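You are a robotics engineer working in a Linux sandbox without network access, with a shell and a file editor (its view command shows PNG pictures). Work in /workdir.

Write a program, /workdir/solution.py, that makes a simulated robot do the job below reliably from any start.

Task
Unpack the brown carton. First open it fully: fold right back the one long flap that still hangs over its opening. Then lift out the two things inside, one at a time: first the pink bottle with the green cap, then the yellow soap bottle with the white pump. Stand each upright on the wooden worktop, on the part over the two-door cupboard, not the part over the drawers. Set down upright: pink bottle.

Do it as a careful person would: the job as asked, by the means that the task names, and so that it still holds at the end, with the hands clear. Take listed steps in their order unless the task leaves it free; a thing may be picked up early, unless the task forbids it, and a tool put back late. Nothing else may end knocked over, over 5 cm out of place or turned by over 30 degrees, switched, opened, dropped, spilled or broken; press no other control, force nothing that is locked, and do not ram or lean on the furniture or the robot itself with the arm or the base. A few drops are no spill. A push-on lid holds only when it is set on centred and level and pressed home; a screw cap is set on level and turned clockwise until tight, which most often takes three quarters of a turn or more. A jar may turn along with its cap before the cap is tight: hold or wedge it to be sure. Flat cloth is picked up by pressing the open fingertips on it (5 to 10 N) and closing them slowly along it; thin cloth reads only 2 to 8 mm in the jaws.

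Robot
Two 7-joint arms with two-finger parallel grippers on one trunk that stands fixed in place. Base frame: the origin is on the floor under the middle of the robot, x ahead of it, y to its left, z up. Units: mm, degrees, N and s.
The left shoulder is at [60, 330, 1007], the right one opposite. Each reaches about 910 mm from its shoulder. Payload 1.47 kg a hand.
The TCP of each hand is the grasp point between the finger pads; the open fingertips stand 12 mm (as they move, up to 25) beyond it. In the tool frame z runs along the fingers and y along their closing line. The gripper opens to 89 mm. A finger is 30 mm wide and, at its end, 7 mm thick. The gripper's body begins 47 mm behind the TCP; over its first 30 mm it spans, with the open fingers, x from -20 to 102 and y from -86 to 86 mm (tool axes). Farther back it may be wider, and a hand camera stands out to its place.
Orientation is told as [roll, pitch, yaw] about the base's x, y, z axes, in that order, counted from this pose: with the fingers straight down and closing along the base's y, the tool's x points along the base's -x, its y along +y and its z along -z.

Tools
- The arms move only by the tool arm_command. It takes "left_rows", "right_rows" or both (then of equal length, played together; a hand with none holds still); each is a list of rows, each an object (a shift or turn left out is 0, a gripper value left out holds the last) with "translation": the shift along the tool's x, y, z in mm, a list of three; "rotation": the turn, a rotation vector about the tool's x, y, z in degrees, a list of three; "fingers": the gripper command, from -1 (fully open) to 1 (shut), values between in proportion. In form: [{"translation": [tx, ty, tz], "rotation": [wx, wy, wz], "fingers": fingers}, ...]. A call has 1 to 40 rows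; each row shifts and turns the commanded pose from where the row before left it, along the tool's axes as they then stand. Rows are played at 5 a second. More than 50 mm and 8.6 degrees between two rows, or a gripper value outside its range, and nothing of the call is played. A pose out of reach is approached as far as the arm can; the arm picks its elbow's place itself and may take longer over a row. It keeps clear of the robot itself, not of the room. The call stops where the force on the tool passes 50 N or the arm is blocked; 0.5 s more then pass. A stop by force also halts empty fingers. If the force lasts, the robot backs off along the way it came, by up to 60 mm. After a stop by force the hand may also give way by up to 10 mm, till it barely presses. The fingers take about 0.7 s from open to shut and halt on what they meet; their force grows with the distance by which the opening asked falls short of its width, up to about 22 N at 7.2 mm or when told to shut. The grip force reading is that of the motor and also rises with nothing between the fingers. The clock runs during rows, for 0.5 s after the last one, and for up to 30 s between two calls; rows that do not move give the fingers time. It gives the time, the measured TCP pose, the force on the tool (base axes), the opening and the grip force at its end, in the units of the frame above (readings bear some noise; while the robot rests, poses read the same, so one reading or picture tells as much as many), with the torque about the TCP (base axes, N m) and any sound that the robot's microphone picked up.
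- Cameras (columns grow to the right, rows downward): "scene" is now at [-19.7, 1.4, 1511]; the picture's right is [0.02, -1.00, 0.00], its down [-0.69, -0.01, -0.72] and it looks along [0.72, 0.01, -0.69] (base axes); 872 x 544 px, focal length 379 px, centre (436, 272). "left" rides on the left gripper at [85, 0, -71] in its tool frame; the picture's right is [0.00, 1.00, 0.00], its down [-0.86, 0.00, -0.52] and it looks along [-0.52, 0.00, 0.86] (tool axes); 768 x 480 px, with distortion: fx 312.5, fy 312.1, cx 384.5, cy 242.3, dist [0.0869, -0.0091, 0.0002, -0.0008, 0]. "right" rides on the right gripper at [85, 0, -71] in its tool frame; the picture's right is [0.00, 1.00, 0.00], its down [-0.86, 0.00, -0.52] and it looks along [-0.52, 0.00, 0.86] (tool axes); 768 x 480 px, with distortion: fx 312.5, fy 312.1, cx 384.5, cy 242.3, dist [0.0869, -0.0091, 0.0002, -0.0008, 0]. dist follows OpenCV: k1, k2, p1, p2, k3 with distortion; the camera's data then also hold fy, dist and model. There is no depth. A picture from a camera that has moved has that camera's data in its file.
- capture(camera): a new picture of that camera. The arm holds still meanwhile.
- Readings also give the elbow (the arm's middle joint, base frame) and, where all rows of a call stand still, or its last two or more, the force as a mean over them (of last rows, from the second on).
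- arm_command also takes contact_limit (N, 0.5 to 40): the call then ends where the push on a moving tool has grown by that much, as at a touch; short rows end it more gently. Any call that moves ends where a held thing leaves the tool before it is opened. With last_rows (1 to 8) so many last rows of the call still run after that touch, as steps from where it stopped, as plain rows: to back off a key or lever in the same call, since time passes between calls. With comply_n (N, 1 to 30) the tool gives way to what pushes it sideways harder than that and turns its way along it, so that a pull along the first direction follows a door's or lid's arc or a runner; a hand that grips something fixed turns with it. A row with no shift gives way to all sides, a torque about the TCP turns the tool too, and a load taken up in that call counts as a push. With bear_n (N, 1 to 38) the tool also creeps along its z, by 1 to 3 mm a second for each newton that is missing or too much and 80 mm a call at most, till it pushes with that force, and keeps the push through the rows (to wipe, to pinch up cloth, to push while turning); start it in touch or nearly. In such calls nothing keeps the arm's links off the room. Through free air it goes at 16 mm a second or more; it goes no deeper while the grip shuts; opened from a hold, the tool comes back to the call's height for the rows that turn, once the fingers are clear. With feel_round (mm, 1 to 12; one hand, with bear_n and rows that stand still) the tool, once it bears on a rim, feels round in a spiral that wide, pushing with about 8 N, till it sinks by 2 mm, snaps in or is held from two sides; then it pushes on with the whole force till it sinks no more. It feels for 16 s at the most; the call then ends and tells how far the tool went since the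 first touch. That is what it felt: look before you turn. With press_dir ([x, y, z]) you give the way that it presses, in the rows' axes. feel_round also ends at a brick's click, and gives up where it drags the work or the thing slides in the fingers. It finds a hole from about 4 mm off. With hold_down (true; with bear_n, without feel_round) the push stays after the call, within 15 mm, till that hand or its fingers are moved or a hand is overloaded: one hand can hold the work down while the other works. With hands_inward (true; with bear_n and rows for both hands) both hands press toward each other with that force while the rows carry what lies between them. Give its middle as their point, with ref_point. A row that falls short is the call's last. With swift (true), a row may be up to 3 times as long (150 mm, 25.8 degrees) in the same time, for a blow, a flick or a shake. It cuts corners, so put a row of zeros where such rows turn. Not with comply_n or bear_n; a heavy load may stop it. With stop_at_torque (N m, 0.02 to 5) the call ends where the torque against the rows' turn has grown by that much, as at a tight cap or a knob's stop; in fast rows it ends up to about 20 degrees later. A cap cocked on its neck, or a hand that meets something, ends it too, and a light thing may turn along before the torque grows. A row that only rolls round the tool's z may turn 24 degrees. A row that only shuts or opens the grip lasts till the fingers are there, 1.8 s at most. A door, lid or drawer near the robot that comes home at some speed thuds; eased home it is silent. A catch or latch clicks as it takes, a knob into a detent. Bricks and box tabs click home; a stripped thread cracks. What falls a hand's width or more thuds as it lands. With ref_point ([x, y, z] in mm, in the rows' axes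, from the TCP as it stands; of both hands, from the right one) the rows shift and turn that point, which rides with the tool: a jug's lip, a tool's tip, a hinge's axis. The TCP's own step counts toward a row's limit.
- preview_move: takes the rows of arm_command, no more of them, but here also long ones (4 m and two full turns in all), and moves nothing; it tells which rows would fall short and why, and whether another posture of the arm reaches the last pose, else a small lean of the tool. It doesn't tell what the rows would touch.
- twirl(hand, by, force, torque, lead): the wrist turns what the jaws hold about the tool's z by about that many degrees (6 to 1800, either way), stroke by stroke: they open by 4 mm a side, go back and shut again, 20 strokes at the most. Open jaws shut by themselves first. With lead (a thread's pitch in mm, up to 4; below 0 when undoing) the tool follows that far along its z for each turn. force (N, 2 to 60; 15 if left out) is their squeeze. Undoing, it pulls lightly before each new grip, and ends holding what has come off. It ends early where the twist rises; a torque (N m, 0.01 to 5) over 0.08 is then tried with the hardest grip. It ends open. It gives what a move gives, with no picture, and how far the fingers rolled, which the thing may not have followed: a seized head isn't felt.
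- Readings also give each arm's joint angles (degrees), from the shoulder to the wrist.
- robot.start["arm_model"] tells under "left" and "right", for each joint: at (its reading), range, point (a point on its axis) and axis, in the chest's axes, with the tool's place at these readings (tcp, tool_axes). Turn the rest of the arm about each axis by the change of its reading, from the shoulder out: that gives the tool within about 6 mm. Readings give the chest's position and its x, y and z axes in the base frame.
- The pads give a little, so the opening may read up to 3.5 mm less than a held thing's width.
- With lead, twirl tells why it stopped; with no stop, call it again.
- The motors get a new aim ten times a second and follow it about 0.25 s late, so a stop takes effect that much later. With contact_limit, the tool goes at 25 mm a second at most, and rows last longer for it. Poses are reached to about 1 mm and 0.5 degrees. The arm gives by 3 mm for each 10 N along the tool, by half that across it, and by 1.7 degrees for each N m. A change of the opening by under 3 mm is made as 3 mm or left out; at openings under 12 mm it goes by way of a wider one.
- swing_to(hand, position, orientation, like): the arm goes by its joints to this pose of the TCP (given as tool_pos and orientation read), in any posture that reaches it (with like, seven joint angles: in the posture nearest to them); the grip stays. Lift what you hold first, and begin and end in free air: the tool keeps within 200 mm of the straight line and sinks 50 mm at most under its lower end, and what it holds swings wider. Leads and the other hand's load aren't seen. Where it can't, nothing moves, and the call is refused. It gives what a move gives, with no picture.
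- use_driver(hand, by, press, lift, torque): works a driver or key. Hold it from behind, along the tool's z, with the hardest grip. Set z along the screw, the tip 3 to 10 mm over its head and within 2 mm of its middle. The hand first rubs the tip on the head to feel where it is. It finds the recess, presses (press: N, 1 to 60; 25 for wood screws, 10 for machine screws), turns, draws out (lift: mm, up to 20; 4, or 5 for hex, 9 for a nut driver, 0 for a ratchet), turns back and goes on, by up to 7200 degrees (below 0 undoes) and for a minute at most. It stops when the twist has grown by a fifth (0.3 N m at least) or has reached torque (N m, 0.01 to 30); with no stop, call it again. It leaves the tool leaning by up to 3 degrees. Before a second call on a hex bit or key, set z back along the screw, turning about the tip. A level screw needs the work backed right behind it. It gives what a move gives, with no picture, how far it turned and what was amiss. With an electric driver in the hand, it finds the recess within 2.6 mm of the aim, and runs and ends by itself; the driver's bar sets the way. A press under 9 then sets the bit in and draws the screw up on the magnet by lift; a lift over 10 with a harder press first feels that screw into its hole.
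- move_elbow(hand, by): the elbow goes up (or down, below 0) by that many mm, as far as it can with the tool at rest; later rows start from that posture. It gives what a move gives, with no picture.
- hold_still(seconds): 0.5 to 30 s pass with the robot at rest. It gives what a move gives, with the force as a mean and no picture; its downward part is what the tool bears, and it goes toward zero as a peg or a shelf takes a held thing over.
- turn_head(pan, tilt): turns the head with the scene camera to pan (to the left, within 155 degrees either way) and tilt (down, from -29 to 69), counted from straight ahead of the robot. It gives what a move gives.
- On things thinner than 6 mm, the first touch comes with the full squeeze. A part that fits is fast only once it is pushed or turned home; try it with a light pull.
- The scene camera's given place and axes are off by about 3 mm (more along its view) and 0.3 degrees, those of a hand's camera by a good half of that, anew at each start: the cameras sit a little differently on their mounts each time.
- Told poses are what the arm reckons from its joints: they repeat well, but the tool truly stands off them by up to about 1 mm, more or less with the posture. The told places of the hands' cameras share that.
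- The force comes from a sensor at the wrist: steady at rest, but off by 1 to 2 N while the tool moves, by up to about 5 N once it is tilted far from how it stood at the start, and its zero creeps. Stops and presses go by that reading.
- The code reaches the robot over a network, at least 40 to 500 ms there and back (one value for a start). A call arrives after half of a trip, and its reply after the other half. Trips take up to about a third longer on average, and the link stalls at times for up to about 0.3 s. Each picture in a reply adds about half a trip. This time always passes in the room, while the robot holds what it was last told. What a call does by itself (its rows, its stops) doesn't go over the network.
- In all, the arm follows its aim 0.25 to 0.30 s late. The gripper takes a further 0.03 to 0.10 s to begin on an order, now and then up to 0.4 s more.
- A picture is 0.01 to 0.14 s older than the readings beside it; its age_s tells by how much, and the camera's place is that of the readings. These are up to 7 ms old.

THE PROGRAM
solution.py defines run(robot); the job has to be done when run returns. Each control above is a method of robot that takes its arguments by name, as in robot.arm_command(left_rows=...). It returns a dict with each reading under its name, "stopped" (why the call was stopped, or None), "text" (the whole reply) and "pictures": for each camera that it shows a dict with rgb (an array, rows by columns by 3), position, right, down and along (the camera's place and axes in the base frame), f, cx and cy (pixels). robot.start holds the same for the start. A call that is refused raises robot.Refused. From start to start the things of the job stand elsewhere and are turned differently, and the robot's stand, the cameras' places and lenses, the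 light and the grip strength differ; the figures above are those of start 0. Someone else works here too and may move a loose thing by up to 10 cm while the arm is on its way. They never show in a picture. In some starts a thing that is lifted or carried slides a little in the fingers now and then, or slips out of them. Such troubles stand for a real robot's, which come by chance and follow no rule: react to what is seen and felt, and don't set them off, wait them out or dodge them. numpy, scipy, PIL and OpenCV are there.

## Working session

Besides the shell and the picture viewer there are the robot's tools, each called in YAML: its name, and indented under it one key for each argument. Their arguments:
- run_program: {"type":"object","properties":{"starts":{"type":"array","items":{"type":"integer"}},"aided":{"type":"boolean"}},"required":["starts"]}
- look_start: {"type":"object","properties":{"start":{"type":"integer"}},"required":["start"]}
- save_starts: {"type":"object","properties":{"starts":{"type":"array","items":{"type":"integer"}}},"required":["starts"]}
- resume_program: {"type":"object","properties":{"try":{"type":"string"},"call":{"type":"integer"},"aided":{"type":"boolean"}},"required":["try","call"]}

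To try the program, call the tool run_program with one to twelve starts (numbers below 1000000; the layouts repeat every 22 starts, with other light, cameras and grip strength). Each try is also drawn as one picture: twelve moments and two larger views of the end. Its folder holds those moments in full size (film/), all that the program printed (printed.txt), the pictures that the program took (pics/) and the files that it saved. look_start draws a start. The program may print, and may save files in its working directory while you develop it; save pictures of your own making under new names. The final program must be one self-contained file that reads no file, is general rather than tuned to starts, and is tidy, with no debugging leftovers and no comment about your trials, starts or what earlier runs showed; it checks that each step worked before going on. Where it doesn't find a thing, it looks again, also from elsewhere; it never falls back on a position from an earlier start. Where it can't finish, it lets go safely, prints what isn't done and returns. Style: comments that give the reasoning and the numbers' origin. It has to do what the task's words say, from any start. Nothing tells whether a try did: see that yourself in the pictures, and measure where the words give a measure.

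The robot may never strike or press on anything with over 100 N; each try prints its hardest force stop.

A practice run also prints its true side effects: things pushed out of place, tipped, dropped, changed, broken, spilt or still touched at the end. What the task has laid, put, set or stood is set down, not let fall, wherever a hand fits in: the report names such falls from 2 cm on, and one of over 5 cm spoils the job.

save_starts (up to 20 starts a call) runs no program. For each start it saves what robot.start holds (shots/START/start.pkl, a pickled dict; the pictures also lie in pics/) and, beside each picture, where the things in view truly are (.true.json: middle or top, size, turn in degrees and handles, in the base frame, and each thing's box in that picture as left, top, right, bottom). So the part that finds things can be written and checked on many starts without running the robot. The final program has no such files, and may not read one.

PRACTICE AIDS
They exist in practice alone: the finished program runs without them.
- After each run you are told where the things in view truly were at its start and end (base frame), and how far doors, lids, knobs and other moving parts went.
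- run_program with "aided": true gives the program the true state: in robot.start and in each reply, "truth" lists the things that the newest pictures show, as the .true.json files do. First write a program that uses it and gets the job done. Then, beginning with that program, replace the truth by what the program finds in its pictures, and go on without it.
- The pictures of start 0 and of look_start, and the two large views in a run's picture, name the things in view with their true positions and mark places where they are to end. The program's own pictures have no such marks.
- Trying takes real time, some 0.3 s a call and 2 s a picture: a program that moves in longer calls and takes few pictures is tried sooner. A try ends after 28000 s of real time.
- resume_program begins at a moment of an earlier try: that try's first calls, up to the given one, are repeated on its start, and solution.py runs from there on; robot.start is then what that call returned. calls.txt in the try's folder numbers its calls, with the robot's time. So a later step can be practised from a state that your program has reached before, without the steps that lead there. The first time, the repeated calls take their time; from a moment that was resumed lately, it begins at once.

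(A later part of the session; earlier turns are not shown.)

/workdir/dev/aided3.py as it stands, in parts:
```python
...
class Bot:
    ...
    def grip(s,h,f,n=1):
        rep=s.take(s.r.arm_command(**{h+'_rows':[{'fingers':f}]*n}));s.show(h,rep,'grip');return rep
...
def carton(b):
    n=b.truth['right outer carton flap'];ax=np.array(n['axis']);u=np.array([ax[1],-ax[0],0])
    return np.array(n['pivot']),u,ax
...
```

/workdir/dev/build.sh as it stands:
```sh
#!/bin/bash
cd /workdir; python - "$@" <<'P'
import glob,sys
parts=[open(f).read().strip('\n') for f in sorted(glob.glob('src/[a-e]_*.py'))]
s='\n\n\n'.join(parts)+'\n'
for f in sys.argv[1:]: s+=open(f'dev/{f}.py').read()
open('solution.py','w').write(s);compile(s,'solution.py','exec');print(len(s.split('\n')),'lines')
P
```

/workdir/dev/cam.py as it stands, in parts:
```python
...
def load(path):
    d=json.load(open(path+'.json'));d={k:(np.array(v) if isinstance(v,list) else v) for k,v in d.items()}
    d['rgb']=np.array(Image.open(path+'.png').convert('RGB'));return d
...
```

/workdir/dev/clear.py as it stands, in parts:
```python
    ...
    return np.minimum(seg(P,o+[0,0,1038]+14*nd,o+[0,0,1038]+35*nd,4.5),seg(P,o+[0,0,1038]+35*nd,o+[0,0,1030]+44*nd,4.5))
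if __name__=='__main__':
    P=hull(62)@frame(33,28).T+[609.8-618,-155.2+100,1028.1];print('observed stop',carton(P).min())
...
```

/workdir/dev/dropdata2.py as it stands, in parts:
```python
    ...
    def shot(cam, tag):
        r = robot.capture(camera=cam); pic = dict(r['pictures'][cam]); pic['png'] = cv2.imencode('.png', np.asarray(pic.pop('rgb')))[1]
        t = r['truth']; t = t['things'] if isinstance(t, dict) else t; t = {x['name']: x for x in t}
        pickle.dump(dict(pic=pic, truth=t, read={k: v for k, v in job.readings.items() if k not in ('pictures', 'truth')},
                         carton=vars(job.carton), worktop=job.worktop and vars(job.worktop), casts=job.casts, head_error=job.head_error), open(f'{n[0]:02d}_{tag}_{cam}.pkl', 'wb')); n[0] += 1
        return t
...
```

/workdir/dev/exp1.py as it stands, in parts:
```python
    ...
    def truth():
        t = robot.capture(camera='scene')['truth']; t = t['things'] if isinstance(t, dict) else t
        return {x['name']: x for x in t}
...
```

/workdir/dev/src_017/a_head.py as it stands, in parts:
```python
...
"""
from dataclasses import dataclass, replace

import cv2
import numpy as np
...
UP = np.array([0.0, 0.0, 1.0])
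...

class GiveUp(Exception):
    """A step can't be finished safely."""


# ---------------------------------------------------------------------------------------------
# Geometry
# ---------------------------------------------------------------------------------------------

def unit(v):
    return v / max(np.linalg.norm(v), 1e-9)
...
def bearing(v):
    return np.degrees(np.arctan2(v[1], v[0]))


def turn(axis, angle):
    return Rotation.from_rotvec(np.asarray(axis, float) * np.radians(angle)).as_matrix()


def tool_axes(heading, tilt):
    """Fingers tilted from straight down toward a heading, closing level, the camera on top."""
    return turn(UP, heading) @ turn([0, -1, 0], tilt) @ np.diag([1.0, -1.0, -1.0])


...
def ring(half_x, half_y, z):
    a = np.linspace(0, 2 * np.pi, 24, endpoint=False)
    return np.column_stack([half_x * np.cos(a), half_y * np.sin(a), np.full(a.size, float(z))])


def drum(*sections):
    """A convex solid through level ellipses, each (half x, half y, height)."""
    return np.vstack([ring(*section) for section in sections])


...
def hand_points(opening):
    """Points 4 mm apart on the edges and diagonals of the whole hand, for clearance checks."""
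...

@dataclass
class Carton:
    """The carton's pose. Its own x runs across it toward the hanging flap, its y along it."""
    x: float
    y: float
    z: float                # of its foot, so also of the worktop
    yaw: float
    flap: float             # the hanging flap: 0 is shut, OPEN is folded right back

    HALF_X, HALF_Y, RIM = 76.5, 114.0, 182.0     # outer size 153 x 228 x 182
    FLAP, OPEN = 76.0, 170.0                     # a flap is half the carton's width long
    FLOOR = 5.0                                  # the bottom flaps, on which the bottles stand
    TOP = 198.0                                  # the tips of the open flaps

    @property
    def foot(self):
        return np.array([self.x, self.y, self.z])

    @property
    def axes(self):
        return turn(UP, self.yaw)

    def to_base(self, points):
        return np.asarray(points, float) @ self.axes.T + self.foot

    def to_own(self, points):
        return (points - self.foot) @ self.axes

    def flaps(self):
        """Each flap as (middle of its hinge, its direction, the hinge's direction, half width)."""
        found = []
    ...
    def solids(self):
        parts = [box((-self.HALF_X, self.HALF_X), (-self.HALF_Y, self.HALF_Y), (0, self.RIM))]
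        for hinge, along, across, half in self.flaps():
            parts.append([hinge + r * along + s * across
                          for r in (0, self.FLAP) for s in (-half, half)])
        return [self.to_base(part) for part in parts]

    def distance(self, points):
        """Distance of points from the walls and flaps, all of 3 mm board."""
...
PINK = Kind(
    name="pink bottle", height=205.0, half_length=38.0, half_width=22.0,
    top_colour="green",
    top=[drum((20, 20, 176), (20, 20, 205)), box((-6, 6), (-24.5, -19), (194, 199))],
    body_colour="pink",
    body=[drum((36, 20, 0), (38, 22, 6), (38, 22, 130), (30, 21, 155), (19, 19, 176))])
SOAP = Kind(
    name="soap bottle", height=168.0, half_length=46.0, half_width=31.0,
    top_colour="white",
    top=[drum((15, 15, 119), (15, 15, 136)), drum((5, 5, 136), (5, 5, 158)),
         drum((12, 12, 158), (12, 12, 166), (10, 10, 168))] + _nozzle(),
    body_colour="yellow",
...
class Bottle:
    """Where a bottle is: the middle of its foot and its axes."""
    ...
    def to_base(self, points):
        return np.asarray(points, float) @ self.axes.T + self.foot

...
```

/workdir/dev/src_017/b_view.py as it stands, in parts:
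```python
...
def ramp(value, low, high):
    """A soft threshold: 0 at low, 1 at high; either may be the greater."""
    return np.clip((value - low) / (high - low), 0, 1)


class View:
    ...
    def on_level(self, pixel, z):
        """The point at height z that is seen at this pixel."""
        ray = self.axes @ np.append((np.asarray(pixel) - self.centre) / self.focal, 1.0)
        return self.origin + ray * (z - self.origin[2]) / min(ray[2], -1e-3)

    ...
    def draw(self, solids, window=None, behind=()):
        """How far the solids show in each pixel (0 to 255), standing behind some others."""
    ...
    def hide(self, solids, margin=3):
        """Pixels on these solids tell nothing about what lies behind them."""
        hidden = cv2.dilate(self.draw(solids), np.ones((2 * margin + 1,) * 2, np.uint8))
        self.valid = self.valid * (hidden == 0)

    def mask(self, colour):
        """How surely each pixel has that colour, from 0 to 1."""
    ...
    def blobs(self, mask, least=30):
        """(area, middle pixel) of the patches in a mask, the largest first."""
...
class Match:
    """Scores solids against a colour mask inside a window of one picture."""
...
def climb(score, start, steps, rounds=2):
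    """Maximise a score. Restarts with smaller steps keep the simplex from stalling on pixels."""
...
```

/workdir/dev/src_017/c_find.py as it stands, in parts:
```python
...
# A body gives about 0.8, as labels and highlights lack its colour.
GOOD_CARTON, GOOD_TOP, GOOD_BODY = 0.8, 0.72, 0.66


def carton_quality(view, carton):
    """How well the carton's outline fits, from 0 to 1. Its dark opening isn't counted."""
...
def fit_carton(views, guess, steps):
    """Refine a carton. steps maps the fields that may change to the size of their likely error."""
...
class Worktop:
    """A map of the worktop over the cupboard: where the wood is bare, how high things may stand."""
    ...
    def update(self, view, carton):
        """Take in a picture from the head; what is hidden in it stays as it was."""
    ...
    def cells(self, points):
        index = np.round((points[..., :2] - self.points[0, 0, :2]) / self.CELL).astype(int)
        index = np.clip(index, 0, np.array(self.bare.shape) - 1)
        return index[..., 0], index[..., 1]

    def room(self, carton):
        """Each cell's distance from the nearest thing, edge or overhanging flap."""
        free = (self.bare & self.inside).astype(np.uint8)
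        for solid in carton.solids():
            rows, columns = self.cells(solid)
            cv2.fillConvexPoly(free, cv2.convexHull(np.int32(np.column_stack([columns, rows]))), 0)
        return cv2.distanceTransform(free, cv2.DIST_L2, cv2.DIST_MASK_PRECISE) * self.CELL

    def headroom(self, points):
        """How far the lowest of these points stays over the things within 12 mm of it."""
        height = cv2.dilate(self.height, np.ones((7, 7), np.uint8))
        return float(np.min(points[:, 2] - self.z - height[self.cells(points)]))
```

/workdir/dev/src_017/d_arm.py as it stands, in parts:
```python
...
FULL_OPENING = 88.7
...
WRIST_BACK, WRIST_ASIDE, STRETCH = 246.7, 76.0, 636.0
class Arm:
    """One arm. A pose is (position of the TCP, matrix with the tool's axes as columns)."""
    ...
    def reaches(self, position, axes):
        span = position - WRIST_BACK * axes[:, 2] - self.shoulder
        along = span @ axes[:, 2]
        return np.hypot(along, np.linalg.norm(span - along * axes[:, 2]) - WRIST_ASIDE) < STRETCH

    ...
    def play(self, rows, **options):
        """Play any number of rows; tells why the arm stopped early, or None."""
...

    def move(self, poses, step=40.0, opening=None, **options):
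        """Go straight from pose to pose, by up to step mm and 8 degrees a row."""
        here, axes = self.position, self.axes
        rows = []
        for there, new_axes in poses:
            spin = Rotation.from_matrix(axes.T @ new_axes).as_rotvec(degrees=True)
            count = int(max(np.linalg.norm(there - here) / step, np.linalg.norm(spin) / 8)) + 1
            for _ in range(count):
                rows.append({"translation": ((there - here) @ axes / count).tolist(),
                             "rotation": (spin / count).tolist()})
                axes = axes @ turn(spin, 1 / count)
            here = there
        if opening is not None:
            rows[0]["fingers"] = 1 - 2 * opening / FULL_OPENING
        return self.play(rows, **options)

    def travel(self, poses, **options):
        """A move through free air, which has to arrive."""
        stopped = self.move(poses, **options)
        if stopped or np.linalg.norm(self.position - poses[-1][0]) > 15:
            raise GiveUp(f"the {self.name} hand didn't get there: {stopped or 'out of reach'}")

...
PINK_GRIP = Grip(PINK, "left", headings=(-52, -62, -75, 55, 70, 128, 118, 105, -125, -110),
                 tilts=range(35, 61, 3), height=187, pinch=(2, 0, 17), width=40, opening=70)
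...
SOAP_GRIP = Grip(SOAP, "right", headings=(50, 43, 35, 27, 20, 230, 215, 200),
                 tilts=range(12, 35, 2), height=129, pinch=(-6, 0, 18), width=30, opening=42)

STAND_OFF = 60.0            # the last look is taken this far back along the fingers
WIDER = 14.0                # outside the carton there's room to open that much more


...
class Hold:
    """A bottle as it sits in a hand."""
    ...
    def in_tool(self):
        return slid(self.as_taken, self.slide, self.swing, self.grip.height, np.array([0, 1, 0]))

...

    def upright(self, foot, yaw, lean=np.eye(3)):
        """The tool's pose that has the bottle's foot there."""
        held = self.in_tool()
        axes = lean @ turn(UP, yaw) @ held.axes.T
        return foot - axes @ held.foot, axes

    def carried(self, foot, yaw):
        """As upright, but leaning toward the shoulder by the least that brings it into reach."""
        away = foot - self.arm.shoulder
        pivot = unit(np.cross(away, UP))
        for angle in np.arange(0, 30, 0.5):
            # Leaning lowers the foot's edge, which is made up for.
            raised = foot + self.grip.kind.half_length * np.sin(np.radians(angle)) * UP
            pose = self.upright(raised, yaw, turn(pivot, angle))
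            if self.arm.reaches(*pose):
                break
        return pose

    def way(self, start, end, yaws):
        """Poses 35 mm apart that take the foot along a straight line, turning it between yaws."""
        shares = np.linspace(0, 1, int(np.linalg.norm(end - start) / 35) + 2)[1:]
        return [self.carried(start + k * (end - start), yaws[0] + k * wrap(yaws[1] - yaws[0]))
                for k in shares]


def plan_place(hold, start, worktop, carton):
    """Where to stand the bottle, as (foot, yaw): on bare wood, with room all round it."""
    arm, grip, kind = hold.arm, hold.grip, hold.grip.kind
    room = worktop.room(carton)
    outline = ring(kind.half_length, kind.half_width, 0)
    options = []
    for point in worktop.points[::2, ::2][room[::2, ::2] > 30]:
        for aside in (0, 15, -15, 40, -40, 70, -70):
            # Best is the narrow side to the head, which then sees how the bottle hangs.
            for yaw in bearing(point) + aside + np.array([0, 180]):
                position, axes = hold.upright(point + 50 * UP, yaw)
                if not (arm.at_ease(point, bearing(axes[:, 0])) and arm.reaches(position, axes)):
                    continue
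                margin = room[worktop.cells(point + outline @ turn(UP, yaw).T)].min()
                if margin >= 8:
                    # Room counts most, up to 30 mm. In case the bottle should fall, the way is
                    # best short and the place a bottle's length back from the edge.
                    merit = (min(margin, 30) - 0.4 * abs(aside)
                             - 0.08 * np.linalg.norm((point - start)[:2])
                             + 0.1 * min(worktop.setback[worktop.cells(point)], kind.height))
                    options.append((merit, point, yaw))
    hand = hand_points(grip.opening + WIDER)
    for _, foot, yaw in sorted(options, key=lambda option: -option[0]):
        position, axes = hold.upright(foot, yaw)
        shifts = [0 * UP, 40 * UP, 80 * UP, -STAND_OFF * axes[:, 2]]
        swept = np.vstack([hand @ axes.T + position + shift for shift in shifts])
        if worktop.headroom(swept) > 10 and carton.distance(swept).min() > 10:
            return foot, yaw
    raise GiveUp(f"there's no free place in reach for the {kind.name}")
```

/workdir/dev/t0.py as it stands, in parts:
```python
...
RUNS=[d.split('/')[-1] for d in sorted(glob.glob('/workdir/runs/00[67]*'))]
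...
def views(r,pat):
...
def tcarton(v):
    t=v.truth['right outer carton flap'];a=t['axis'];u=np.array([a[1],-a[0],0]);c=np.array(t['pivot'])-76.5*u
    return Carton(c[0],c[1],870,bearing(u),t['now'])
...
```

View /tmp/f1.png

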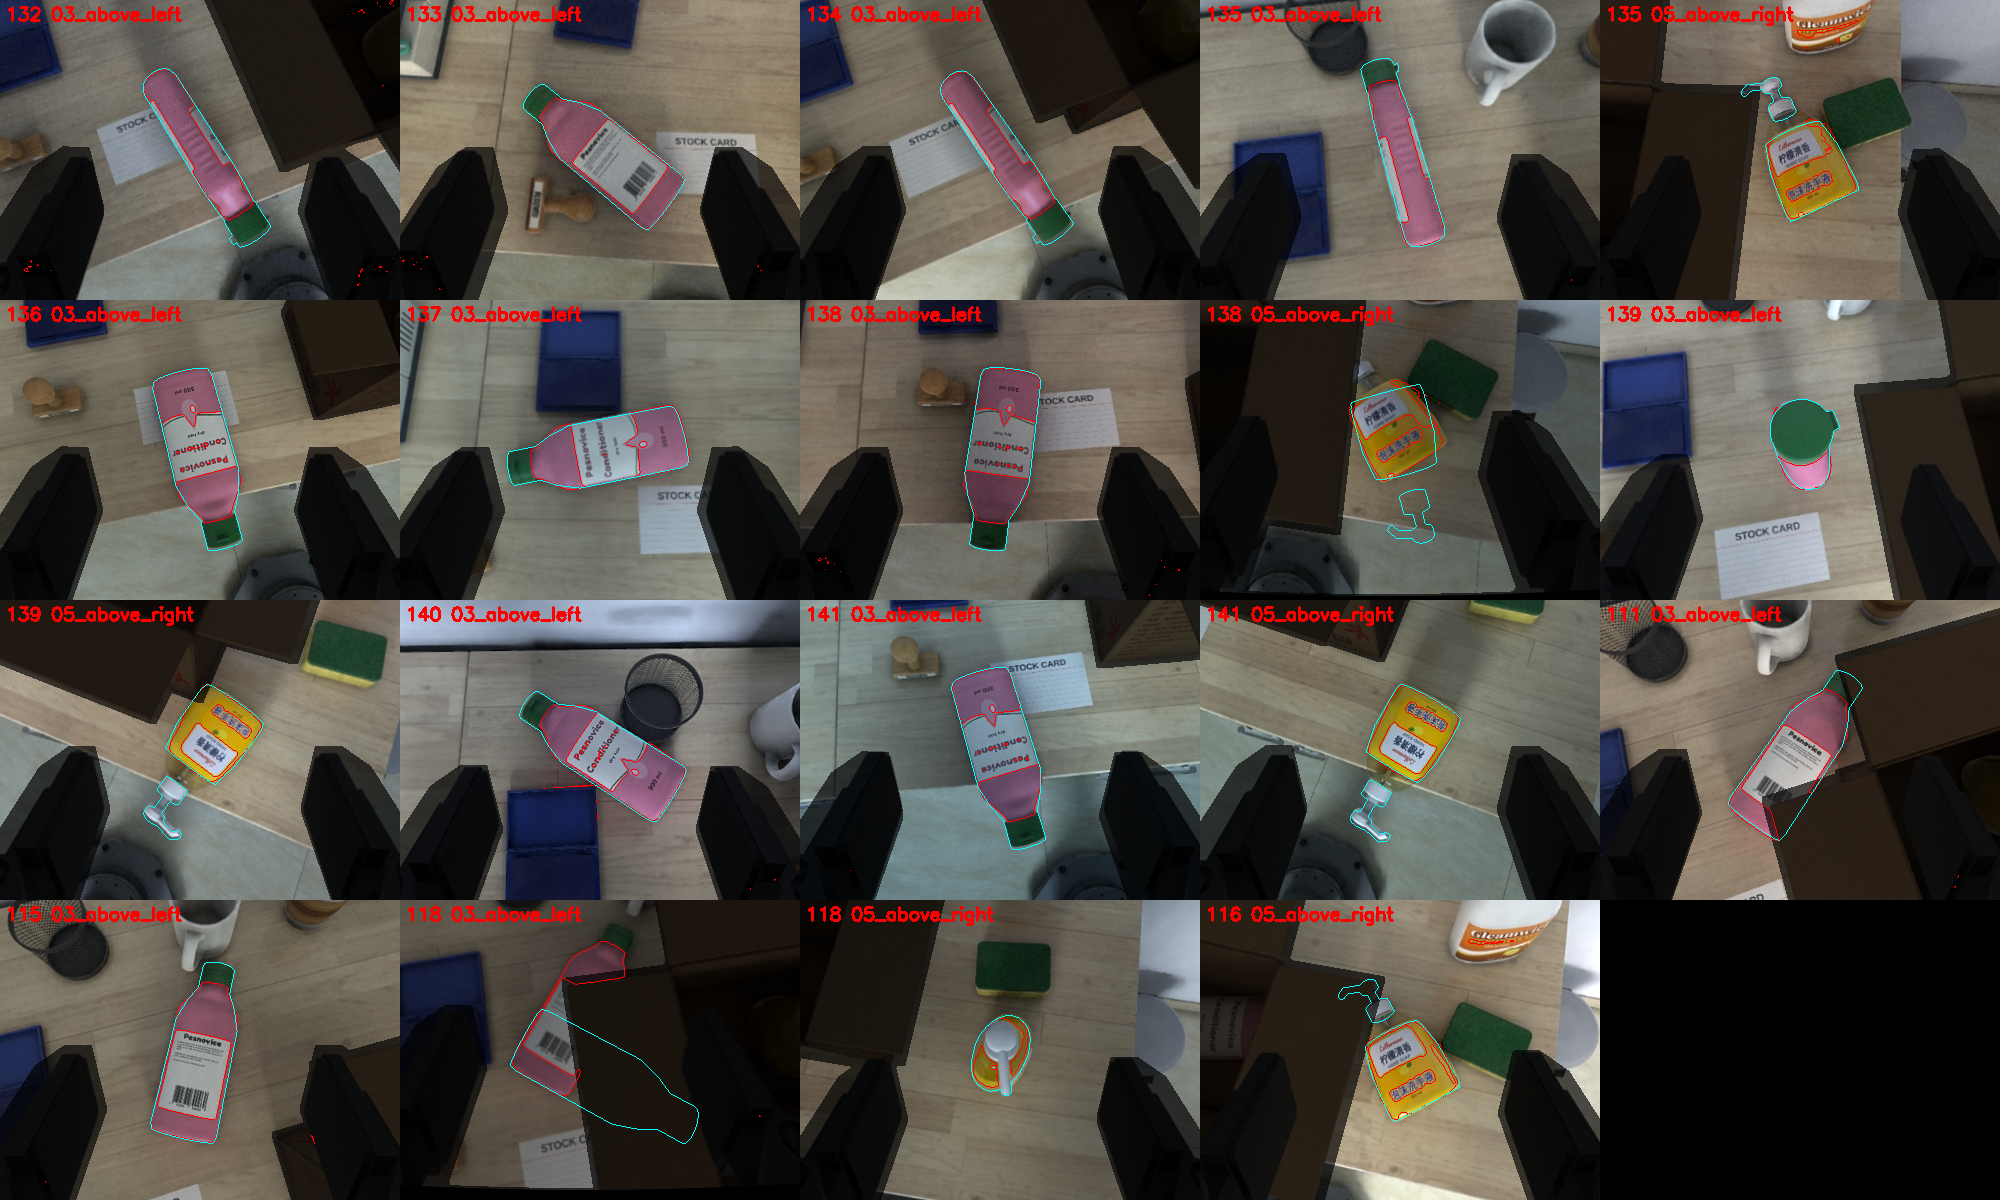

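```bash
cd /workdir && cat > dev/exp2.py <<'E'


def run(robot):
    import time
    for rows in ([{"translation": [0, 0, 50]}, {"rotation": [0, 0, 60]}], [{"translation": [0, 0, 50]}, {"translation": [600, 0, 0]}, {"translation": [-600, 0, 0]}], [{"rotation": [0, 0, 170]}, {"rotation": [0, 0, 100]}], [{"rotation": [0, 80, 0]}]):
        t = time.time(); r = robot.preview_move(left_rows=rows); print({k: v for k, v in r.items() if k != 'pictures' and k != 'truth'}, time.time() - t)
E
dev/build.sh exp2
```

```text
1250 lines
```

resume_program:
  try: "009_start105"
  call: 36
  aided: true

```text
start 105: the program ran to its end; ended at 65 s after 4 calls; force stops 0; side effects: conditioner tipped; picture: runs/021_start105/film.png
truly, at the start (base frame, mm): right outer carton flap middle [743.0, -100.0, 1076.0], turned to 35.0 degrees (shut 0.0, open 170.0); conditioner bottle middle [697.0, -50.0, 972.0], turned 0.0 degrees; hand soap bottle middle [697.0, -150.0, 945.0], turned 0.0 degrees; left outer carton flap middle [583.0, -100.0, 1060.0], turned to 170.0 degrees (shut 0.0, open 170.0); rear inner carton flap middle [697.0, 51.0, 1056.0], turned to 170.0 degrees (shut 0.0, open 170.0); conditioner bottle flip lid middle [697.0, -50.0, 1075.0], turned to -0.0 degrees (shut 0.0, open 150.0); front inner carton flap middle [697.0, -251.0, 1056.0], turned to 170.0 degrees (shut 0.0, open 170.0); soap pump middle [691.0, -154.0, 1033.0], slid to -0.0 (shut 0.0, open 13.0)
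truly, at the end (base frame, mm): right outer carton flap middle [811.0, -100.0, 1060.0], turned to 170.0 degrees (shut 0.0, open 170.0); conditioner bottle middle [684.0, 240.0, 893.0], turned 57.0 degrees; hand soap bottle middle [697.0, -150.0, 945.0], turned 0.0 degrees; left outer carton flap middle [583.0, -100.0, 1060.0], turned to 170.0 degrees (shut 0.0, open 170.0); front inner carton flap middle [697.0, -251.0, 1056.0], turned to 170.0 degrees (shut 0.0, open 170.0)
truly, parts that move: right outer carton flap turns from 0 (shut) to 170 (open) degrees: 35 at the start, 35 to 170 on the way, 170 at the end; left outer carton flap turns from 0 (shut) to 170 (open) degrees: 170 at the start, 170 to 170 on the way, 170 at the end; rear inner carton flap turns from 0 (shut) to 170 (open) degrees: 170 at the start, 170 to 170 on the way, 170 at the end; conditioner bottle flip lid turns from 0 (shut) to 150 (open) degrees: -0 at the start, -0 to -0 on the way, -0 at the end; front inner carton flap turns from 0 (shut) to 170 (open) degrees: 170 at the start, 170 to 170 on the way, 170 at the end; soap pump slides from 0 (shut) to 13 (open) mm: -0 at the start, -0 to -0 on the way, -0 at the end
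{'stopped': None, 'text': 'every row is in reach', 'every row is in reach': ''} 0.4232962131500244
{'stopped': None, 'text': 'left hand would fall short: row 2, 3 (row 2: the arm is stretched; short by 278.0 mm and 0.0 degrees; another posture of the arm reaches the last pose)', 'left hand would fall short': 'row 2, 3 (row 2: the arm is stretched; short by 278.0 mm and 0.0 degrees; another posture of the arm reaches the last pose)'} 1.626868724822998
{'stopped': None, 'text': "left hand would fall short: row 2 (row 2: the arm would meet the robot's body; short by 0.0 mm and 28.0 degrees; another posture of the arm reaches the last pose)", 'left hand would fall short': "row 2 (row 2: the arm would meet the robot's body; short by 0.0 mm and 28.0 degrees; another posture of the arm reaches the last pose)"} 2.799133062362671
{'stopped': None, 'text': 'every row is in reach', 'every row is in reach': ''} 0.86846923828125
```

```bash
cd /workdir && python - <<'E'
import re
p='src/a_head.py';s=open(p).read()
s=s.replace('''class GiveUp(Exception):
    """A step can't be finished safely."""
''','''class GiveUp(Exception):
    """A step can't be finished safely."""


class Fell(GiveUp):
    """A bottle has slipped out of the fingers on its way to the worktop."""
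''')
s=s.replace('''from dataclasses import dataclass, replace
''','''from dataclasses import dataclass, replace
from itertools import islice, product
''')
s+='''

@dataclass
class Lie:
    """A way in which a fallen bottle comes to rest, and how it's then pinched from above."""
    kind: Kind
    roll: float             # about its own axis: at 0 it rests on its narrow edge
    slope: float            # of that axis: 90 if it has landed on its foot
    height: float = 0.0     # of the pinched point, along the axis
    width: float = 0.0      # of the part that is pinched
    leans: tuple = ()       # of the fingers: over its top (below 0) or over its body
    cants: tuple = ()       # of the fingers, to its sides

    def bottle(self, state):
        """A state is x and y of the foot, z of the lowest point, the axis' heading and slope."""
        x, y, z, heading, slope = state
        axes = turn(UP, heading) @ turn([0, 1, 0], 90 - slope) @ turn(UP, self.roll)
        return Bottle(self.kind, np.array([x, y, z - (self.kind.body[0] @ axes[2]).min()]), axes)


# The leans end where the hand would meet the worktop, the bottle's shoulder or the spout. On its
# edge the pink bottle has its tab to one side, so it's taken under the cap. The soap bottle
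# tapers, so it lies with its pump a little down.
LIES = [Lie(PINK, 90, 0, 190, 40, (-60, -45, -30, -15, -1, 1, 15, 30), (0, 25, -25)),
        Lie(PINK, 0, 0, 150, 43, (-60, -45, -30, -15, -1, 1, 15), (0,)),
        Lie(SOAP, 90, -5, 131, 30, (-20, -1, 1, 20), (0, 25, -25)),
        Lie(SOAP, -90, -5, 131, 30, (-20, -1, 1, 20), (0, 25, -25)),
        Lie(PINK, 0, 90),
        Lie(SOAP, 0, 90)]
'''
open(p,'w').write(s)

p='src/c_find.py';s=open(p).read()
s=s.replace('''

# ---------------------------------------------------------------------------------------------
# The worktop
''','''

def fit_fallen(view, lie, pixel, z):
    """Fit a bottle that rests like this about a pixel; gives (score, state)."""
    kind = lie.kind
    middle = 0.4 * kind.height * np.cos(np.radians(lie.slope))

    def state(values):
        x, y, heading = values
        return np.array([*((x, y) - middle * turn(UP, heading)[:2, 0]), z, heading, lie.slope])

    x, y, _ = view.on_level(pixel, z + 0.4 * kind.height - 0.6 * middle)
    guess = lie.bottle(state((x, y, 0)))
    # White may be the label, or something else: it counts for little either way.
    colour = np.maximum(view.mask(kind.body_colour), 0.6 * view.mask("white"))
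    body, top = (Match(view, mask, guess.body, 200) for mask in (colour, view.mask(kind.top_colour)))

    def score(values):
        """In pixels, so that different lies can be compared."""
        bottle = lie.bottle(state(values))
        return body.area * (body.score(bottle.body, bottle.top) + top.score(bottle.top))

    starts = product(x + np.array([-40, 0, 40]), y + np.array([-40, 0, 40]), range(0, 360, 30))
    best = max((climb(score, start, [15, 15, 12], 3) for start in sorted(starts, key=score)[-4:]),
               key=score)
    return score(best), state(best)


def find_fallen(view, kind, z):
    """A bottle loose on the worktop, as (lie, state); None if it doesn't show well."""
    fits = [(*fit_fallen(view, lie, pixel, z), lie) for lie in LIES if lie.kind is kind
            for _, pixel in view.blobs(view.mask(kind.body_colour), least=300)[:2]]
    if not fits:
        return None
    score, state, lie = max(fits, key=lambda fit: fit[0])
    bottle = lie.bottle(state)
    share = score / max(np.count_nonzero(view.draw(bottle.body + bottle.top)), 1)
    return (lie, state) if share > GOOD_FALLEN else None


# ---------------------------------------------------------------------------------------------
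# The worktop
''')
s=s.replace('''GOOD_CARTON, GOOD_TOP, GOOD_BODY = 0.8, 0.72, 0.66
''','''GOOD_CARTON, GOOD_TOP, GOOD_BODY = 0.8, 0.72, 0.66
# The same for a fallen bottle's score over its whole area, which is about 0.6 with the label up.
GOOD_FALLEN = 0.42
''')
open(p,'w').write(s)
E
cat > /tmp/f2.py <<'E'
exec(open('/workdir/dev/t0.py').read())
import time
GOOD_FALLEN=-1
for d in sorted(glob.glob('runs/020_*'))+['016_start111','016_start115','016_start118','016_start116']:
    r=d.split('/')[-1]
    for v in views(r,'*above*'):
      try: c=tcarton(v)
      except KeyError: c=tcarton(views(r,'01_*')[0])
      v.hide(c.solids())
      for kind in (PINK,SOAP):
        t=v.truth.get('conditioner bottle' if kind is PINK else 'hand soap bottle')
        t0=time.time();f=find_fallen(v,kind,870)
        if not f: continue
        lie,st=f;b=lie.bottle(st);mid=b.to_base((97.3 if kind is PINK else 70)*UP);e=mid-t['centre'] if t else mid
        s=max(fit_fallen(v,lie,p,870)[0] for _,p in v.blobs(v.mask(kind.body_colour),least=300)[:2])/np.count_nonzero(v.draw(b.body+b.top))
        print(r[-3:],v.name,kind.name[:4],'own' if (kind is PINK)==(v.cam=='left') else '---',f'score {s:.2f}',lie.roll,lie.slope,'err',e@b.axes,'head',round(st[3]),'true',t and (t['yaw'],t['tilt']),f'{time.time()-t0:.1f}s')
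E
python /tmp/f2.py
```

```text
132 03_above_left pink own score 0.73 0 0 err [0.  0.2 5.1] head 191 true (103.0, 90) 1.0s
133 03_above_left pink own score 0.54 90 0 err [ 1.7 -1.   3.5] head 54 true (144.0, 89) 1.0s
134 03_above_left pink own score 0.72 0 0 err [ 0.  -1.1  3.9] head 193 true (108.0, 90) 1.0s
135 03_above_left pink own score 0.70 0 0 err [-1.   1.6 -0.3] head 9 true (101.0, 90) 1.0s
135 05_above_right soap own score 0.55 90 -5 err [0.5 0.  0. ] head 29 true (-61.0, 95) 1.5s
136 03_above_left pink own score 0.62 90 0 err [-0.6 -0.   1.9] head 183 true (93.0, 90) 2.0s
137 03_above_left pink own score 0.60 90 0 err [ 0.1 -0.   0.9] head 102 true (12.0, 90) 2.1s
138 03_above_left pink own score 0.62 90 0 err [-1.7 -0.   0.8] head 171 true (81.0, 90) 2.0s
138 05_above_right soap own score 0.42 -90 -5 err [ 2.1  0.2 -2.3] head 39 true (-50.0, 95) 3.2s
139 03_above_left pink own score 0.86 0 90 err [-2.3  0.6  0.3] head 373 true (11.0, 0) 1.1s
139 05_above_right soap own score 0.65 -90 -5 err [ 1.9 -0.4  4.8] head 166 true (75.0, 95) 3.1s
140 03_above_left pink own score 0.62 90 0 err [ 0.7 -0.   3.6] head 57 true (-34.0, 90) 1.1s
141 03_above_left pink own score 0.61 90 0 err [ 0.3  0.  -0.8] head 191 true (101.0, 90) 2.2s
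141 05_above_right pink --- score 0.52 0 0 err [-16.   20.    7.3] head 190 true (101.0, 90) 0.9s
141 05_above_right soap own score 0.68 -90 -5 err [-1.5 -0.3  2.9] head 169 true (79.0, 95) 3.3s
111 03_above_left pink own score 0.43 90 0 err [ 0.5 -1.   1.8] head 309 true (40.0, 89) 2.4s
115 03_above_left pink own score 0.55 90 0 err [ 1.2 -1.  -1. ] head -28 true (62.0, 89) 1.3s
118 03_above_left pink own score 0.34 90 0 err [ 2.2 -1.  -0. ] head 321 true (50.0, 89) 2.0s
118 05_above_right soap own score 0.69 0 90 err [ 2.3  2.1 -2. ] head -20 true (-22.0, 0) 3.2s
116 05_above_right soap own score 0.39 90 -5 err [23.7  2.2 25. ] head 128 true (-51.0, 95) 1.8s
```

```bash
cd /workdir && python - <<'E'
p='src/c_find.py';s=open(p).read()
s=s.replace('''    starts = product(x + np.array([-40, 0, 40]), y + np.array([-40, 0, 40]), range(0, 360, 30))
    best = max((climb(score, start, [15, 15, 12], 3) for start in sorted(starts, key=score)[-4:]),
               key=score)
''','''    starts = [max(product((x - 40, x, x + 40), (y - 40, y, y + 40), [heading]), key=score)
              for heading in range(0, 360, 45)]
    best = max((climb(score, start, [15, 15, 15], 3) for start in starts), key=score)
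''')
open(p,'w').write(s)
p='src/a_head.py';s=open(p).read()
s=s.replace('''        Lie(SOAP, 90, -5, 131, 30, (-20, -1, 1, 20), (0, 25, -25)),
''','')
open(p,'w').write(s)
E
python /tmp/f2.py; cat > /tmp/f3.py <<'E'
exec(open('/workdir/dev/t0.py').read())
GOOD_FALLEN=-1
import os
print(sorted(os.listdir('runs/'+RUNS[0]))[:30])
for r in RUNS[:10]:
    for v in views(r,'*_right')[:3]:
      try: c=tcarton(v)
      except KeyError: continue
      v.hide(c.solids());kind=SOAP
      f=find_fallen(v,kind,870)
      if not f: continue
      lie,st=f;b=lie.bottle(st)
      s=max(fit_fallen(v,lie,p,870)[0] for _,p in v.blobs(v.mask(kind.body_colour),least=300)[:2])/np.count_nonzero(v.draw(b.body+b.top))
      print(r,v.name,f'{s:.2f}',st)
E
python /tmp/f3.py
```

```text
132 03_above_left pink own score 0.73 0 0 err [0.  0.1 4.8] head 191 true (103.0, 90) 2.0s
133 03_above_left pink own score 0.54 90 0 err [ 1.7 -1.   3.4] head 414 true (144.0, 89) 2.1s
134 03_above_left pink own score 0.72 0 0 err [ 0.  -1.   3.6] head 193 true (108.0, 90) 2.0s
135 03_above_left pink own score 0.70 0 0 err [-1.   1.7 -0.2] head 9 true (101.0, 90) 2.1s
135 05_above_right soap own score 0.57 -90 -5 err [-0.4 -0.   0. ] head 29 true (-61.0, 95) 2.6s
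136 03_above_left pink own score 0.62 90 0 err [-0.6 -0.   1.9] head 183 true (93.0, 90) 3.9s
137 03_above_left pink own score 0.60 90 0 err [ 0.1 -0.   0.9] head 102 true (12.0, 90) 4.3s
138 03_above_left pink own score 0.62 90 0 err [-1.6 -0.   0.8] head 171 true (81.0, 90) 4.2s
138 05_above_right soap own score 0.42 -90 -5 err [ 2.1  0.2 -2.3] head 39 true (-50.0, 95) 4.7s
139 03_above_left pink own score 0.86 0 90 err [-2.3  0.6  0.3] head 373 true (11.0, 0) 1.9s
139 05_above_right soap own score 0.65 -90 -5 err [ 1.9 -0.4  4.9] head 166 true (75.0, 95) 4.4s
140 03_above_left pink own score 0.62 90 0 err [ 0.7 -0.   3.6] head 57 true (-34.0, 90) 2.1s
141 03_above_left pink own score 0.61 90 0 err [ 0.2  0.  -0.7] head 191 true (101.0, 90) 4.0s
141 05_above_right pink --- score 0.52 0 0 err [-16.   20.2   7.2] head 189 true (101.0, 90) 1.8s
141 05_above_right soap own score 0.68 -90 -5 err [-1.5 -0.3  3. ] head 169 true (79.0, 95) 4.2s
111 03_above_left pink own score 0.43 90 0 err [ 0.6 -1.   1.7] head 309 true (40.0, 89) 4.1s
115 03_above_left pink own score 0.55 90 0 err [ 1.1 -1.  -0.8] head 333 true (62.0, 89) 2.2s
118 03_above_left pink own score 0.34 90 0 err [ 2.2 -1.  -0.1] head -39 true (50.0, 89) 3.4s
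118 05_above_right soap own score 0.69 0 90 err [ 2.3  2.1 -2. ] head -20 true (-22.0, 0) 4.3s
116 05_above_right soap own score 0.54 -90 -5 err [-0.8 -0.1  1.4] head 39 true (-51.0, 95) 2.2s
['00_first_scene.pkl', '01_over_right.pkl', '02_preflap_right.pkl', '03_opened_right.pkl', '04_opened_scene.pkl', '05_look_left.pkl', '06_pre_left.pkl', '07_at_left.pkl', '08_grip_left.pkl', '09_lifted_left.pkl', '10_lifted_scene.pkl', '11_overspot_left.pkl', '12_low_scene.pkl', '13_low_left.pkl', '14_placed_left.pkl', '15_placed_scene.pkl', '16_look_right.pkl', '17_pre_right.pkl', '18_at_right.pkl', '19_grip_right.pkl', '20_lifted_right.pkl', '21_lifted_scene.pkl', '22_overspot_right.pkl', '23_low_scene.pkl', '24_low_right.pkl', '25_placed_right.pkl', '26_placed_scene.pkl', 'calls.txt', 'film', 'film.png']
```

```bash
cd /workdir && cat > /tmp/f3.py <<'E'
exec(open('/workdir/dev/t0.py').read())
GOOD_FALLEN=-1
for d in sorted(glob.glob('runs/020_*'))+['016_start118','016_start116']:
    r=d.split('/')[-1]
    for v in views(r,'*above_right')+views(r,'*04_fallen_scene'):
      try: c=tcarton(v)
      except KeyError: c=tcarton(views(r,'01_*')[0])
      v.hide(c.solids());kind=SOAP
      for k in range(2):
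          f=find_fallen(v,kind,870)
          if not f: break
          lie,st=f;b=lie.bottle(st)
          s=max(fit_fallen(v,lie,p,870)[0] for _,p in v.blobs(v.mask(kind.body_colour),least=300)[:2])/np.count_nonzero(v.draw(b.body+b.top))
          print(r,v.name,k,f'{s:.2f}',st)
          v.hide([np.vstack(b.body+b.top)],8)
E
python /tmp/f3.py
python - <<'E'
p='/workdir/src/c_find.py';s=open(p).read()
s=s.replace('''    def headroom(self, points):
        """How far the lowest of these points stays over the things within 12 mm of it."""
        height = cv2.dilate(self.height, np.ones((7, 7), np.uint8))
        return float(np.min(points[:, 2] - self.z - height[self.cells(points)]))
''','''    def headroom(self, points, discount=0.0):
        """How far the lowest of these points stays over the things within 12 mm of it."""
        height = cv2.dilate(np.maximum(self.height - discount, 0), np.ones((7, 7), np.uint8))
        return float(np.min(points[:, 2] - self.z - height[self.cells(points)]))
''')
open(p,'w').write(s)
p='/workdir/src/d_arm.py';s=open(p).read()
old=s[s.index('    def move(self, poses, step=40.0'):s.index('    def travel(self')]
new='''    def rows(self, poses, step, turn_step):
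        """Rows that lead straight from pose to pose, by up to so many mm and degrees each."""
        here, axes = self.position, self.axes
        rows = []
        for there, new_axes in poses:
            spin = Rotation.from_matrix(axes.T @ new_axes).as_rotvec(degrees=True)
            count = int(max(np.linalg.norm(there - here) / step, np.linalg.norm(spin) / turn_step)) + 1
            for _ in range(count):
                rows.append({"translation": ((there - here) @ axes / count).tolist(),
                             "rotation": (spin / count).tolist()})
                axes = axes @ turn(spin, 1 / count)
            here = there
        return rows

    def can_follow(self, poses):
        """Ask the robot whether its joints and its own body allow this way."""
        try:
            reply = self.robot.preview_move(**{self.name + "_rows": self.rows(poses, 1000, 180)})
        except self.robot.Refused:
            return False
        return "fall short" not in reply["text"]

    def move(self, poses, step=40.0, opening=None, **options):
        rows = self.rows(poses, step, 8)
        if opening is not None:
            rows[0]["fingers"] = 1 - 2 * opening / FULL_OPENING
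        return self.play(rows, **options)

'''
s=s.replace(old,new)
old=s[s.index('    def upright(self, foot'):s.index('    def carried(self')]
new='''    def pose_for(self, foot, axes):
        """The tool's pose that has the bottle's foot there and gives it those axes."""
        held = self.in_tool()
        axes = axes @ held.axes.T
        return foot - axes @ held.foot, axes

'''
s=s.replace(old,new)
s=s.replace("pose = self.upright(raised, yaw, turn(pivot, angle))","pose = self.pose_for(raised, turn(pivot, angle) @ turn(UP, yaw))")
s=s.replace("hold.upright(point + 50 * UP, yaw)","hold.pose_for(point + 50 * UP, turn(UP, yaw))").replace("hold.upright(foot, yaw)","hold.pose_for(foot, turn(UP, yaw))")
s+='''

@dataclass
class Manoeuvre:
    """The tool's poses for one handling of a lying bottle, and the state that it ends in."""
    approach: tuple
    grasp: tuple
    way: list
    retreat: list
    goal: np.ndarray


class Righting:
    """Plans how a lying bottle is stood up again.

    The pads give way to about 0.25 N m, and a level bottle hangs on its top with up to 0.3. So its
    foot stays on the worktop until it's steep, and the hand turns along with it.
    """

    HOVER = 20.0            # of the foot over the worktop at the end, before it's felt down
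    # From one side the map can't tell flat things from low ones: a card comes out this high.
    DISCOUNT = 40.0

    def __init__(self, arm, grip, lie, worktop, carton):
        self.arm, self.lie, self.worktop, self.carton = arm, lie, worktop, carton
        # The fingertips reach 10 mm past the bottle's axis, which lies 22 over the worktop.
        self.grip = replace(grip, height=lie.height, width=lie.width, opening=lie.width + 22,
                            pinch=(0, 0, 14))
        wrist = drum((60, 60, -200), (WRIST_ASIDE + 50, WRIST_ASIDE + 50, -WRIST_BACK), (70, 70, -310))
        self.hand = np.vstack([hand_points(self.grip.opening)[::3], wrist])
        kind = lie.kind
        self.skin = np.vstack(kind.top + [ring(kind.half_length - 4, kind.half_width - 4, height)
                                          for height in np.arange(8, 0.7 * kind.height, 15)])
        self.places = worktop.points[::5, ::5][worktop.room(carton)[::5, ::5] > kind.half_length + 8]

    def clear(self, points, gap):
        return (self.worktop.headroom(points, self.DISCOUNT) > 0
                and self.carton.distance(points).min() > gap)

    def possible(self, poses):
        return (all(self.arm.reaches(*pose) for pose in poses)
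                and all(self.clear(self.hand @ axes.T + position, 6) for position, axes in poses))

    def grasps(self, state):
        """The poses in which it can be pinched. The camera stays on top."""
        pinch, along = self.lie.bottle(state).to_base(self.grip.height * UP), turn(UP, state[3])[:, 0]
        for cant, lean in product(self.lie.cants, self.lie.leans):
            axes = turn(along, cant) @ tool_axes(state[3] + 180 * (lean < 0), abs(lean))
            way_in = [(pinch - axes @ self.grip.pinch - back * axes[:, 2], axes)
                      for back in (0, 40, 80, 120)]
            if self.possible(way_in):
                yield way_in[-1], way_in[0]

    def states(self, start, goal):
        """The states on the way. The foot is dragged as little as may be while it bears weight."""
        shares = np.linspace(0, 1, 13)[1:]
        states = start + np.outer(shares, goal - start)
        states[:, :2] = start[:2] + np.outer(shares ** 2, (goal - start)[:2])
        states[:, 2] += self.HOVER * ramp(states[:, 4], 50, 75)
        if goal[4] < 90:
            states[:, 4] += 8 * np.sin(np.pi * shares) ** 0.5
        return states

    def manoeuvres(self, start, goals):
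        """Those that take the bottle from start to one of the goals, in the goals' order."""
        grasps = list(self.grasps(start))
        for goal, (approach, grasp) in product(goals, grasps):
            hold, end = Hold(self.arm, self.grip, self.lie.bottle(start), grasp), self.lie.bottle(goal)
            position, axes = hold.pose_for(end.foot, end.axes)
            back = position - CLEAR_OF * axes[:, 2]
            retreat = [(back, axes), (np.append(back[:2], self.carton.z + 270), axes)]
            # The fingers must not end up pointing more than a little upward.
            if axes[2, 2] > 0.55 or not self.possible([(position, axes)] + retreat):
                continue
            bottles = [self.lie.bottle(state) for state in self.states(start, goal)]
            way = [hold.pose_for(bottle.foot, bottle.axes) for bottle in bottles]
            if self.possible(way) and all(self.clear(b.to_base(self.skin), 2) for b in bottles[1:]):
                yield Manoeuvre(approach, grasp, way, retreat, goal)

    def raisings(self, start):
        """Manoeuvres that stand it on a free place nearby, turning it no more than needed."""
        distances = np.linalg.norm(self.places[:, :2] - start[:2], axis=1)
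        goals = [(distances[i] + 0.5 * abs(spin), np.array([*self.places[i], start[3] + spin, 90]))
                 for i in np.argsort(distances)[:60:4] for spin in range(-180, 181, 45)]
        return self.manoeuvres(start, [goal for _, goal in sorted(goals, key=lambda g: g[0])])

    def drags(self, start):
        """Manoeuvres that leave it lying, but where it can be raised from."""
        shifts = [np.zeros(2)] + [far * turn(UP, a)[:2, 0] for far in (60, 120, 180)
                                  for a in range(0, 360, 45)]
        goals = [start + (*shift, 0, spin, 0) for shift in shifts for spin in (0, 45, -45, 90, -90)]
        goals = [goal for goal in goals if self.worktop.setback[self.worktop.cells(goal)] > 50]
        for drag in self.manoeuvres(start, goals):
            if any(self.raisings(drag.goal)):
                yield drag

    def plan(self, start):
        for options in (self.raisings(start), self.drags(start)):
            for option in islice(options, 12):
                if self.arm.can_follow([option.approach, option.grasp] + option.way[1::2]
                                       + option.retreat):
                    return option
        raise GiveUp(f"the {self.lie.kind.name} lies where it can't be stood up")
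'''
s=s.replace('''STAND_OFF = 60.0            # the last look is taken this far back along the fingers
''','''STAND_OFF = 60.0            # the last look is taken this far back along the fingers
CLEAR_OF = 70.0             # drawn back that far, the fingers have left the bottle
''')
open(p,'w').write(s)
E
cat > /tmp/f4.py <<'E'
exec(open('/workdir/dev/t0.py').read());exec(open('/workdir/src/d_arm.py').read())
import time
for d in sorted(glob.glob('runs/020_*')):
    r=d.split('/')[-1]
    for f in sorted(glob.glob(d+'/*above*')):
        s=shot(f);v=views(r,f.split('/')[-1][:-4])[0];grip=PINK_GRIP if v.cam=='left' else SOAP_GRIP
        c=Carton(**s['carton']);w=Worktop.__new__(Worktop);w.__dict__.update(s['worktop'])
        hv=views(r,'%02d_*'%(int(v.name[:2])-1))[0];hv.origin-=s['head_error'];c=fit_carton([hv],c,dict(x=6,y=6,yaw=2))
        v.hide(c.solids());lie,st=find_fallen(v,grip.kind,c.z)
        if lie.slope==90: continue
        b=lie.bottle(st);hv.hide(b.body+b.top);w.update(hv,c)
        arm=Arm(None,s['read'],grip.hand);R=Righting(arm,grip,lie,w,c)
        t0=time.time();g=list(R.grasps(st));m=next(R.raisings(st),None) or next(R.drags(st),None)
        T=lambda p:f'{p[0]} head {bearing(p[1][:,2]):.0f} tilt {np.degrees(np.arccos(-p[1][2,2])):.0f} cam {p[1][:,0]}'
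        print(r[-3:],grip.kind.name[:4],lie.roll,st,len(g),'grasps',f'{time.time()-t0:.1f}s',m and f'\n     goal {m.goal} grasp {T(m.grasp)} end {T(m.way[-1])}')
print(len(R.hand))
E
python /tmp/f4.py
```

```text
020_start133 04_fallen_scene 0 0.42 [ 164.4 -257.7  870.   241.9   -5. ]
020_start135 05_above_right 0 0.57 [ 692.6 -305.   870.    28.6   -5. ]
020_start135 04_fallen_scene 0 0.45 [ 686.  -300.   870.    27.8   -5. ]
020_start137 04_fallen_scene 0 0.33 [ 190.3 -141.   870.   258.    -5. ]
020_start138 05_above_right 0 0.42 [ 580.3 -288.   870.    39.    -5. ]
020_start138 05_above_right 1 0.33 [ 969.3 -538.9  870.   173.2   -5. ]
020_start138 04_fallen_scene 0 0.38 [ 583.8 -278.2  870.    38.9   -5. ]
020_start139 05_above_right 0 0.65 [ 629.3 -139.   870.   165.9   -5. ]
020_start139 05_above_right 1 0.33 [ 874.5 -440.6  870.   174.    -5. ]
020_start139 04_fallen_scene 0 0.63 [ 633.5 -138.   870.   166.6   -5. ]
020_start140 04_fallen_scene 0 0.29 [212.5 -42.1 870.  247.1  -5. ]
020_start141 05_above_right 0 0.68 [ 609.2 -169.3  870.   168.9   -5. ]
020_start141 05_above_right 1 0.12 [ 972.1 -241.   870.   100.1   -5. ]
020_start141 04_fallen_scene 0 0.55 [ 614.5 -162.7  870.   169.1   -5. ]
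016_start118 05_above_right 0 0.69 [ 686.9 -229.9  870.   -20.3   90. ]
016_start118 05_above_right 1 0.27 [1022.9 -170.6  870.   297.    -5. ]
016_start118 04_fallen_scene 0 0.73 [ 688.6 -229.4  870.   341.7   90. ]
016_start116 05_above_right 0 0.54 [ 598.3 -248.2  870.    38.8   -5. ]
016_start116 04_fallen_scene 0 0.48 [ 603.7 -247.7  870.    37.4   -5. ]
132 pink 0 [680.9 146.8 868.7 191.2   0. ] 4 grasps 2.5s None
133 pink 90 [576.2 290.  868.5  54.4   0. ] 1 grasps 0.8s None
134 pink 0 [692.  136.7 866.8 192.7   0. ] 5 grasps 3.3s None
135 pink 0 [815.2 205.9 870.6 368.6   0. ] 0 grasps 0.0s None
135 soap -90 [ 692.7 -305.1  870.6   28.8   -5. ] 0 grasps 0.0s None
136 pink 90 [665.8 228.7 868.4 183.    0. ] 11 grasps 8.9s None
137 pink 90 [727.8 243.9 871.5 101.9   0. ] 6 grasps 0.7s 
     goal [592.  368.  871.5 281.9  90. ] grasp [686.7 439.5 903.4] head -78 tilt 45 cam [ 0.1 -0.7  0.7] end [ 590.   377.7 1091.4] head -78 tilt 45 cam [-0.1  0.7 -0.7]
138 pink 90 [687.5 302.3 872.6 170.8   0. ] 11 grasps 0.1s 
     goal [714.  311.  872.6  35.8  90. ] grasp [493.1 333.8 906.7] head -9 tilt 30 cam [ 0.9 -0.1  0.5] end [ 704.2  303.9 1089.6] head 36 tilt 60 cam [-0.4 -0.3 -0.9]Traceback (most recent call last):
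  File "/tmp/f4.py", line 9, in <module>
    v.hide(c.solids());lie,st=find_fallen(v,grip.kind,c.z)
                       ^^^^^^
TypeError: cannot unpack non-iterable NoneType object
```

```bash
cd /workdir && dev/build.sh logwrap && sed -i 's/^GOOD_FALLEN = 0.42/GOOD_FALLEN = 0.38/' src/c_find.py && cat > /tmp/f5.py <<'E'
exec(open('/workdir/dev/t0.py').read());exec(open('/workdir/src/d_arm.py').read())
import time,pickle,os
def cases():
    if os.path.exists('/tmp/cases.pkl'): raw=pickle.load(open('/tmp/cases.pkl','rb'))
    else:
        raw=[]
        for d in sorted(glob.glob('runs/020_*')):
            r=d.split('/')[-1]
            for f in sorted(glob.glob(d+'/*above*')):
                s=shot(f);v=views(r,f.split('/')[-1][:-4])[0];grip=PINK_GRIP if v.cam=='left' else SOAP_GRIP
                c=Carton(**s['carton']);w=Worktop.__new__(Worktop);w.__dict__.update(s['worktop'])
                hv=views(r,'%02d_*'%(int(v.name[:2])-1))[0];hv.origin-=s['head_error'];c=fit_carton([hv],c,dict(x=6,y=6,yaw=2))
                v.hide(c.solids());f=find_fallen(v,grip.kind,c.z)
                if f is None: print('none',r,v.name);continue
                lie,st=f
                if lie.slope==90: continue
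                b=lie.bottle(st);hv.hide(b.body+b.top);w.update(hv,c)
                raw.append((r,v.cam,[l is lie for l in LIES].index(True),st,vars(c),vars(w),s['read']))
        pickle.dump(raw,open('/tmp/cases.pkl','wb'))
    for r,cam,i,st,c,wd,read in raw:
        w=Worktop.__new__(Worktop);w.__dict__.update(wd);grip=PINK_GRIP if cam=='left' else SOAP_GRIP
        yield r,Righting(Arm(None,read,grip.hand),grip,LIES[i],w,Carton(**c)),st
T=lambda p:f'{p[0]} head {bearing(p[1][:,2]):.0f} tilt {np.degrees(np.arccos(-p[1][2,2])):.0f} cam {p[1][:,0]}'
if __name__=='__main__':
    ims=[]
    for r,R,st in cases():
        w=R.worktop;im=np.dstack([np.clip(w.height*2,0,255),w.bare*80,(w.room(R.carton)>R.lie.kind.half_length+8)*200]).astype(np.uint8)
        b=R.lie.bottle(st);i,j=w.cells(b.to_base(R.skin));im[i,j]=255
        im=np.ascontiguousarray(cv2.resize(im[::-1,::-1],(690,345),interpolation=cv2.INTER_NEAREST));cv2.putText(im,r[-3:]+R.lie.kind.name,(5,20),0,.6,(255,255,0),2);ims.append(im)
    while len(ims)%3: ims.append(ims[0]*0)
    cv2.imwrite('/tmp/f1.png',np.vstack([np.hstack(ims[i:i+3]) for i in range(0,len(ims),3)])[...,::-1])
E
python /tmp/f5.py
```

```text
1477 lines
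```

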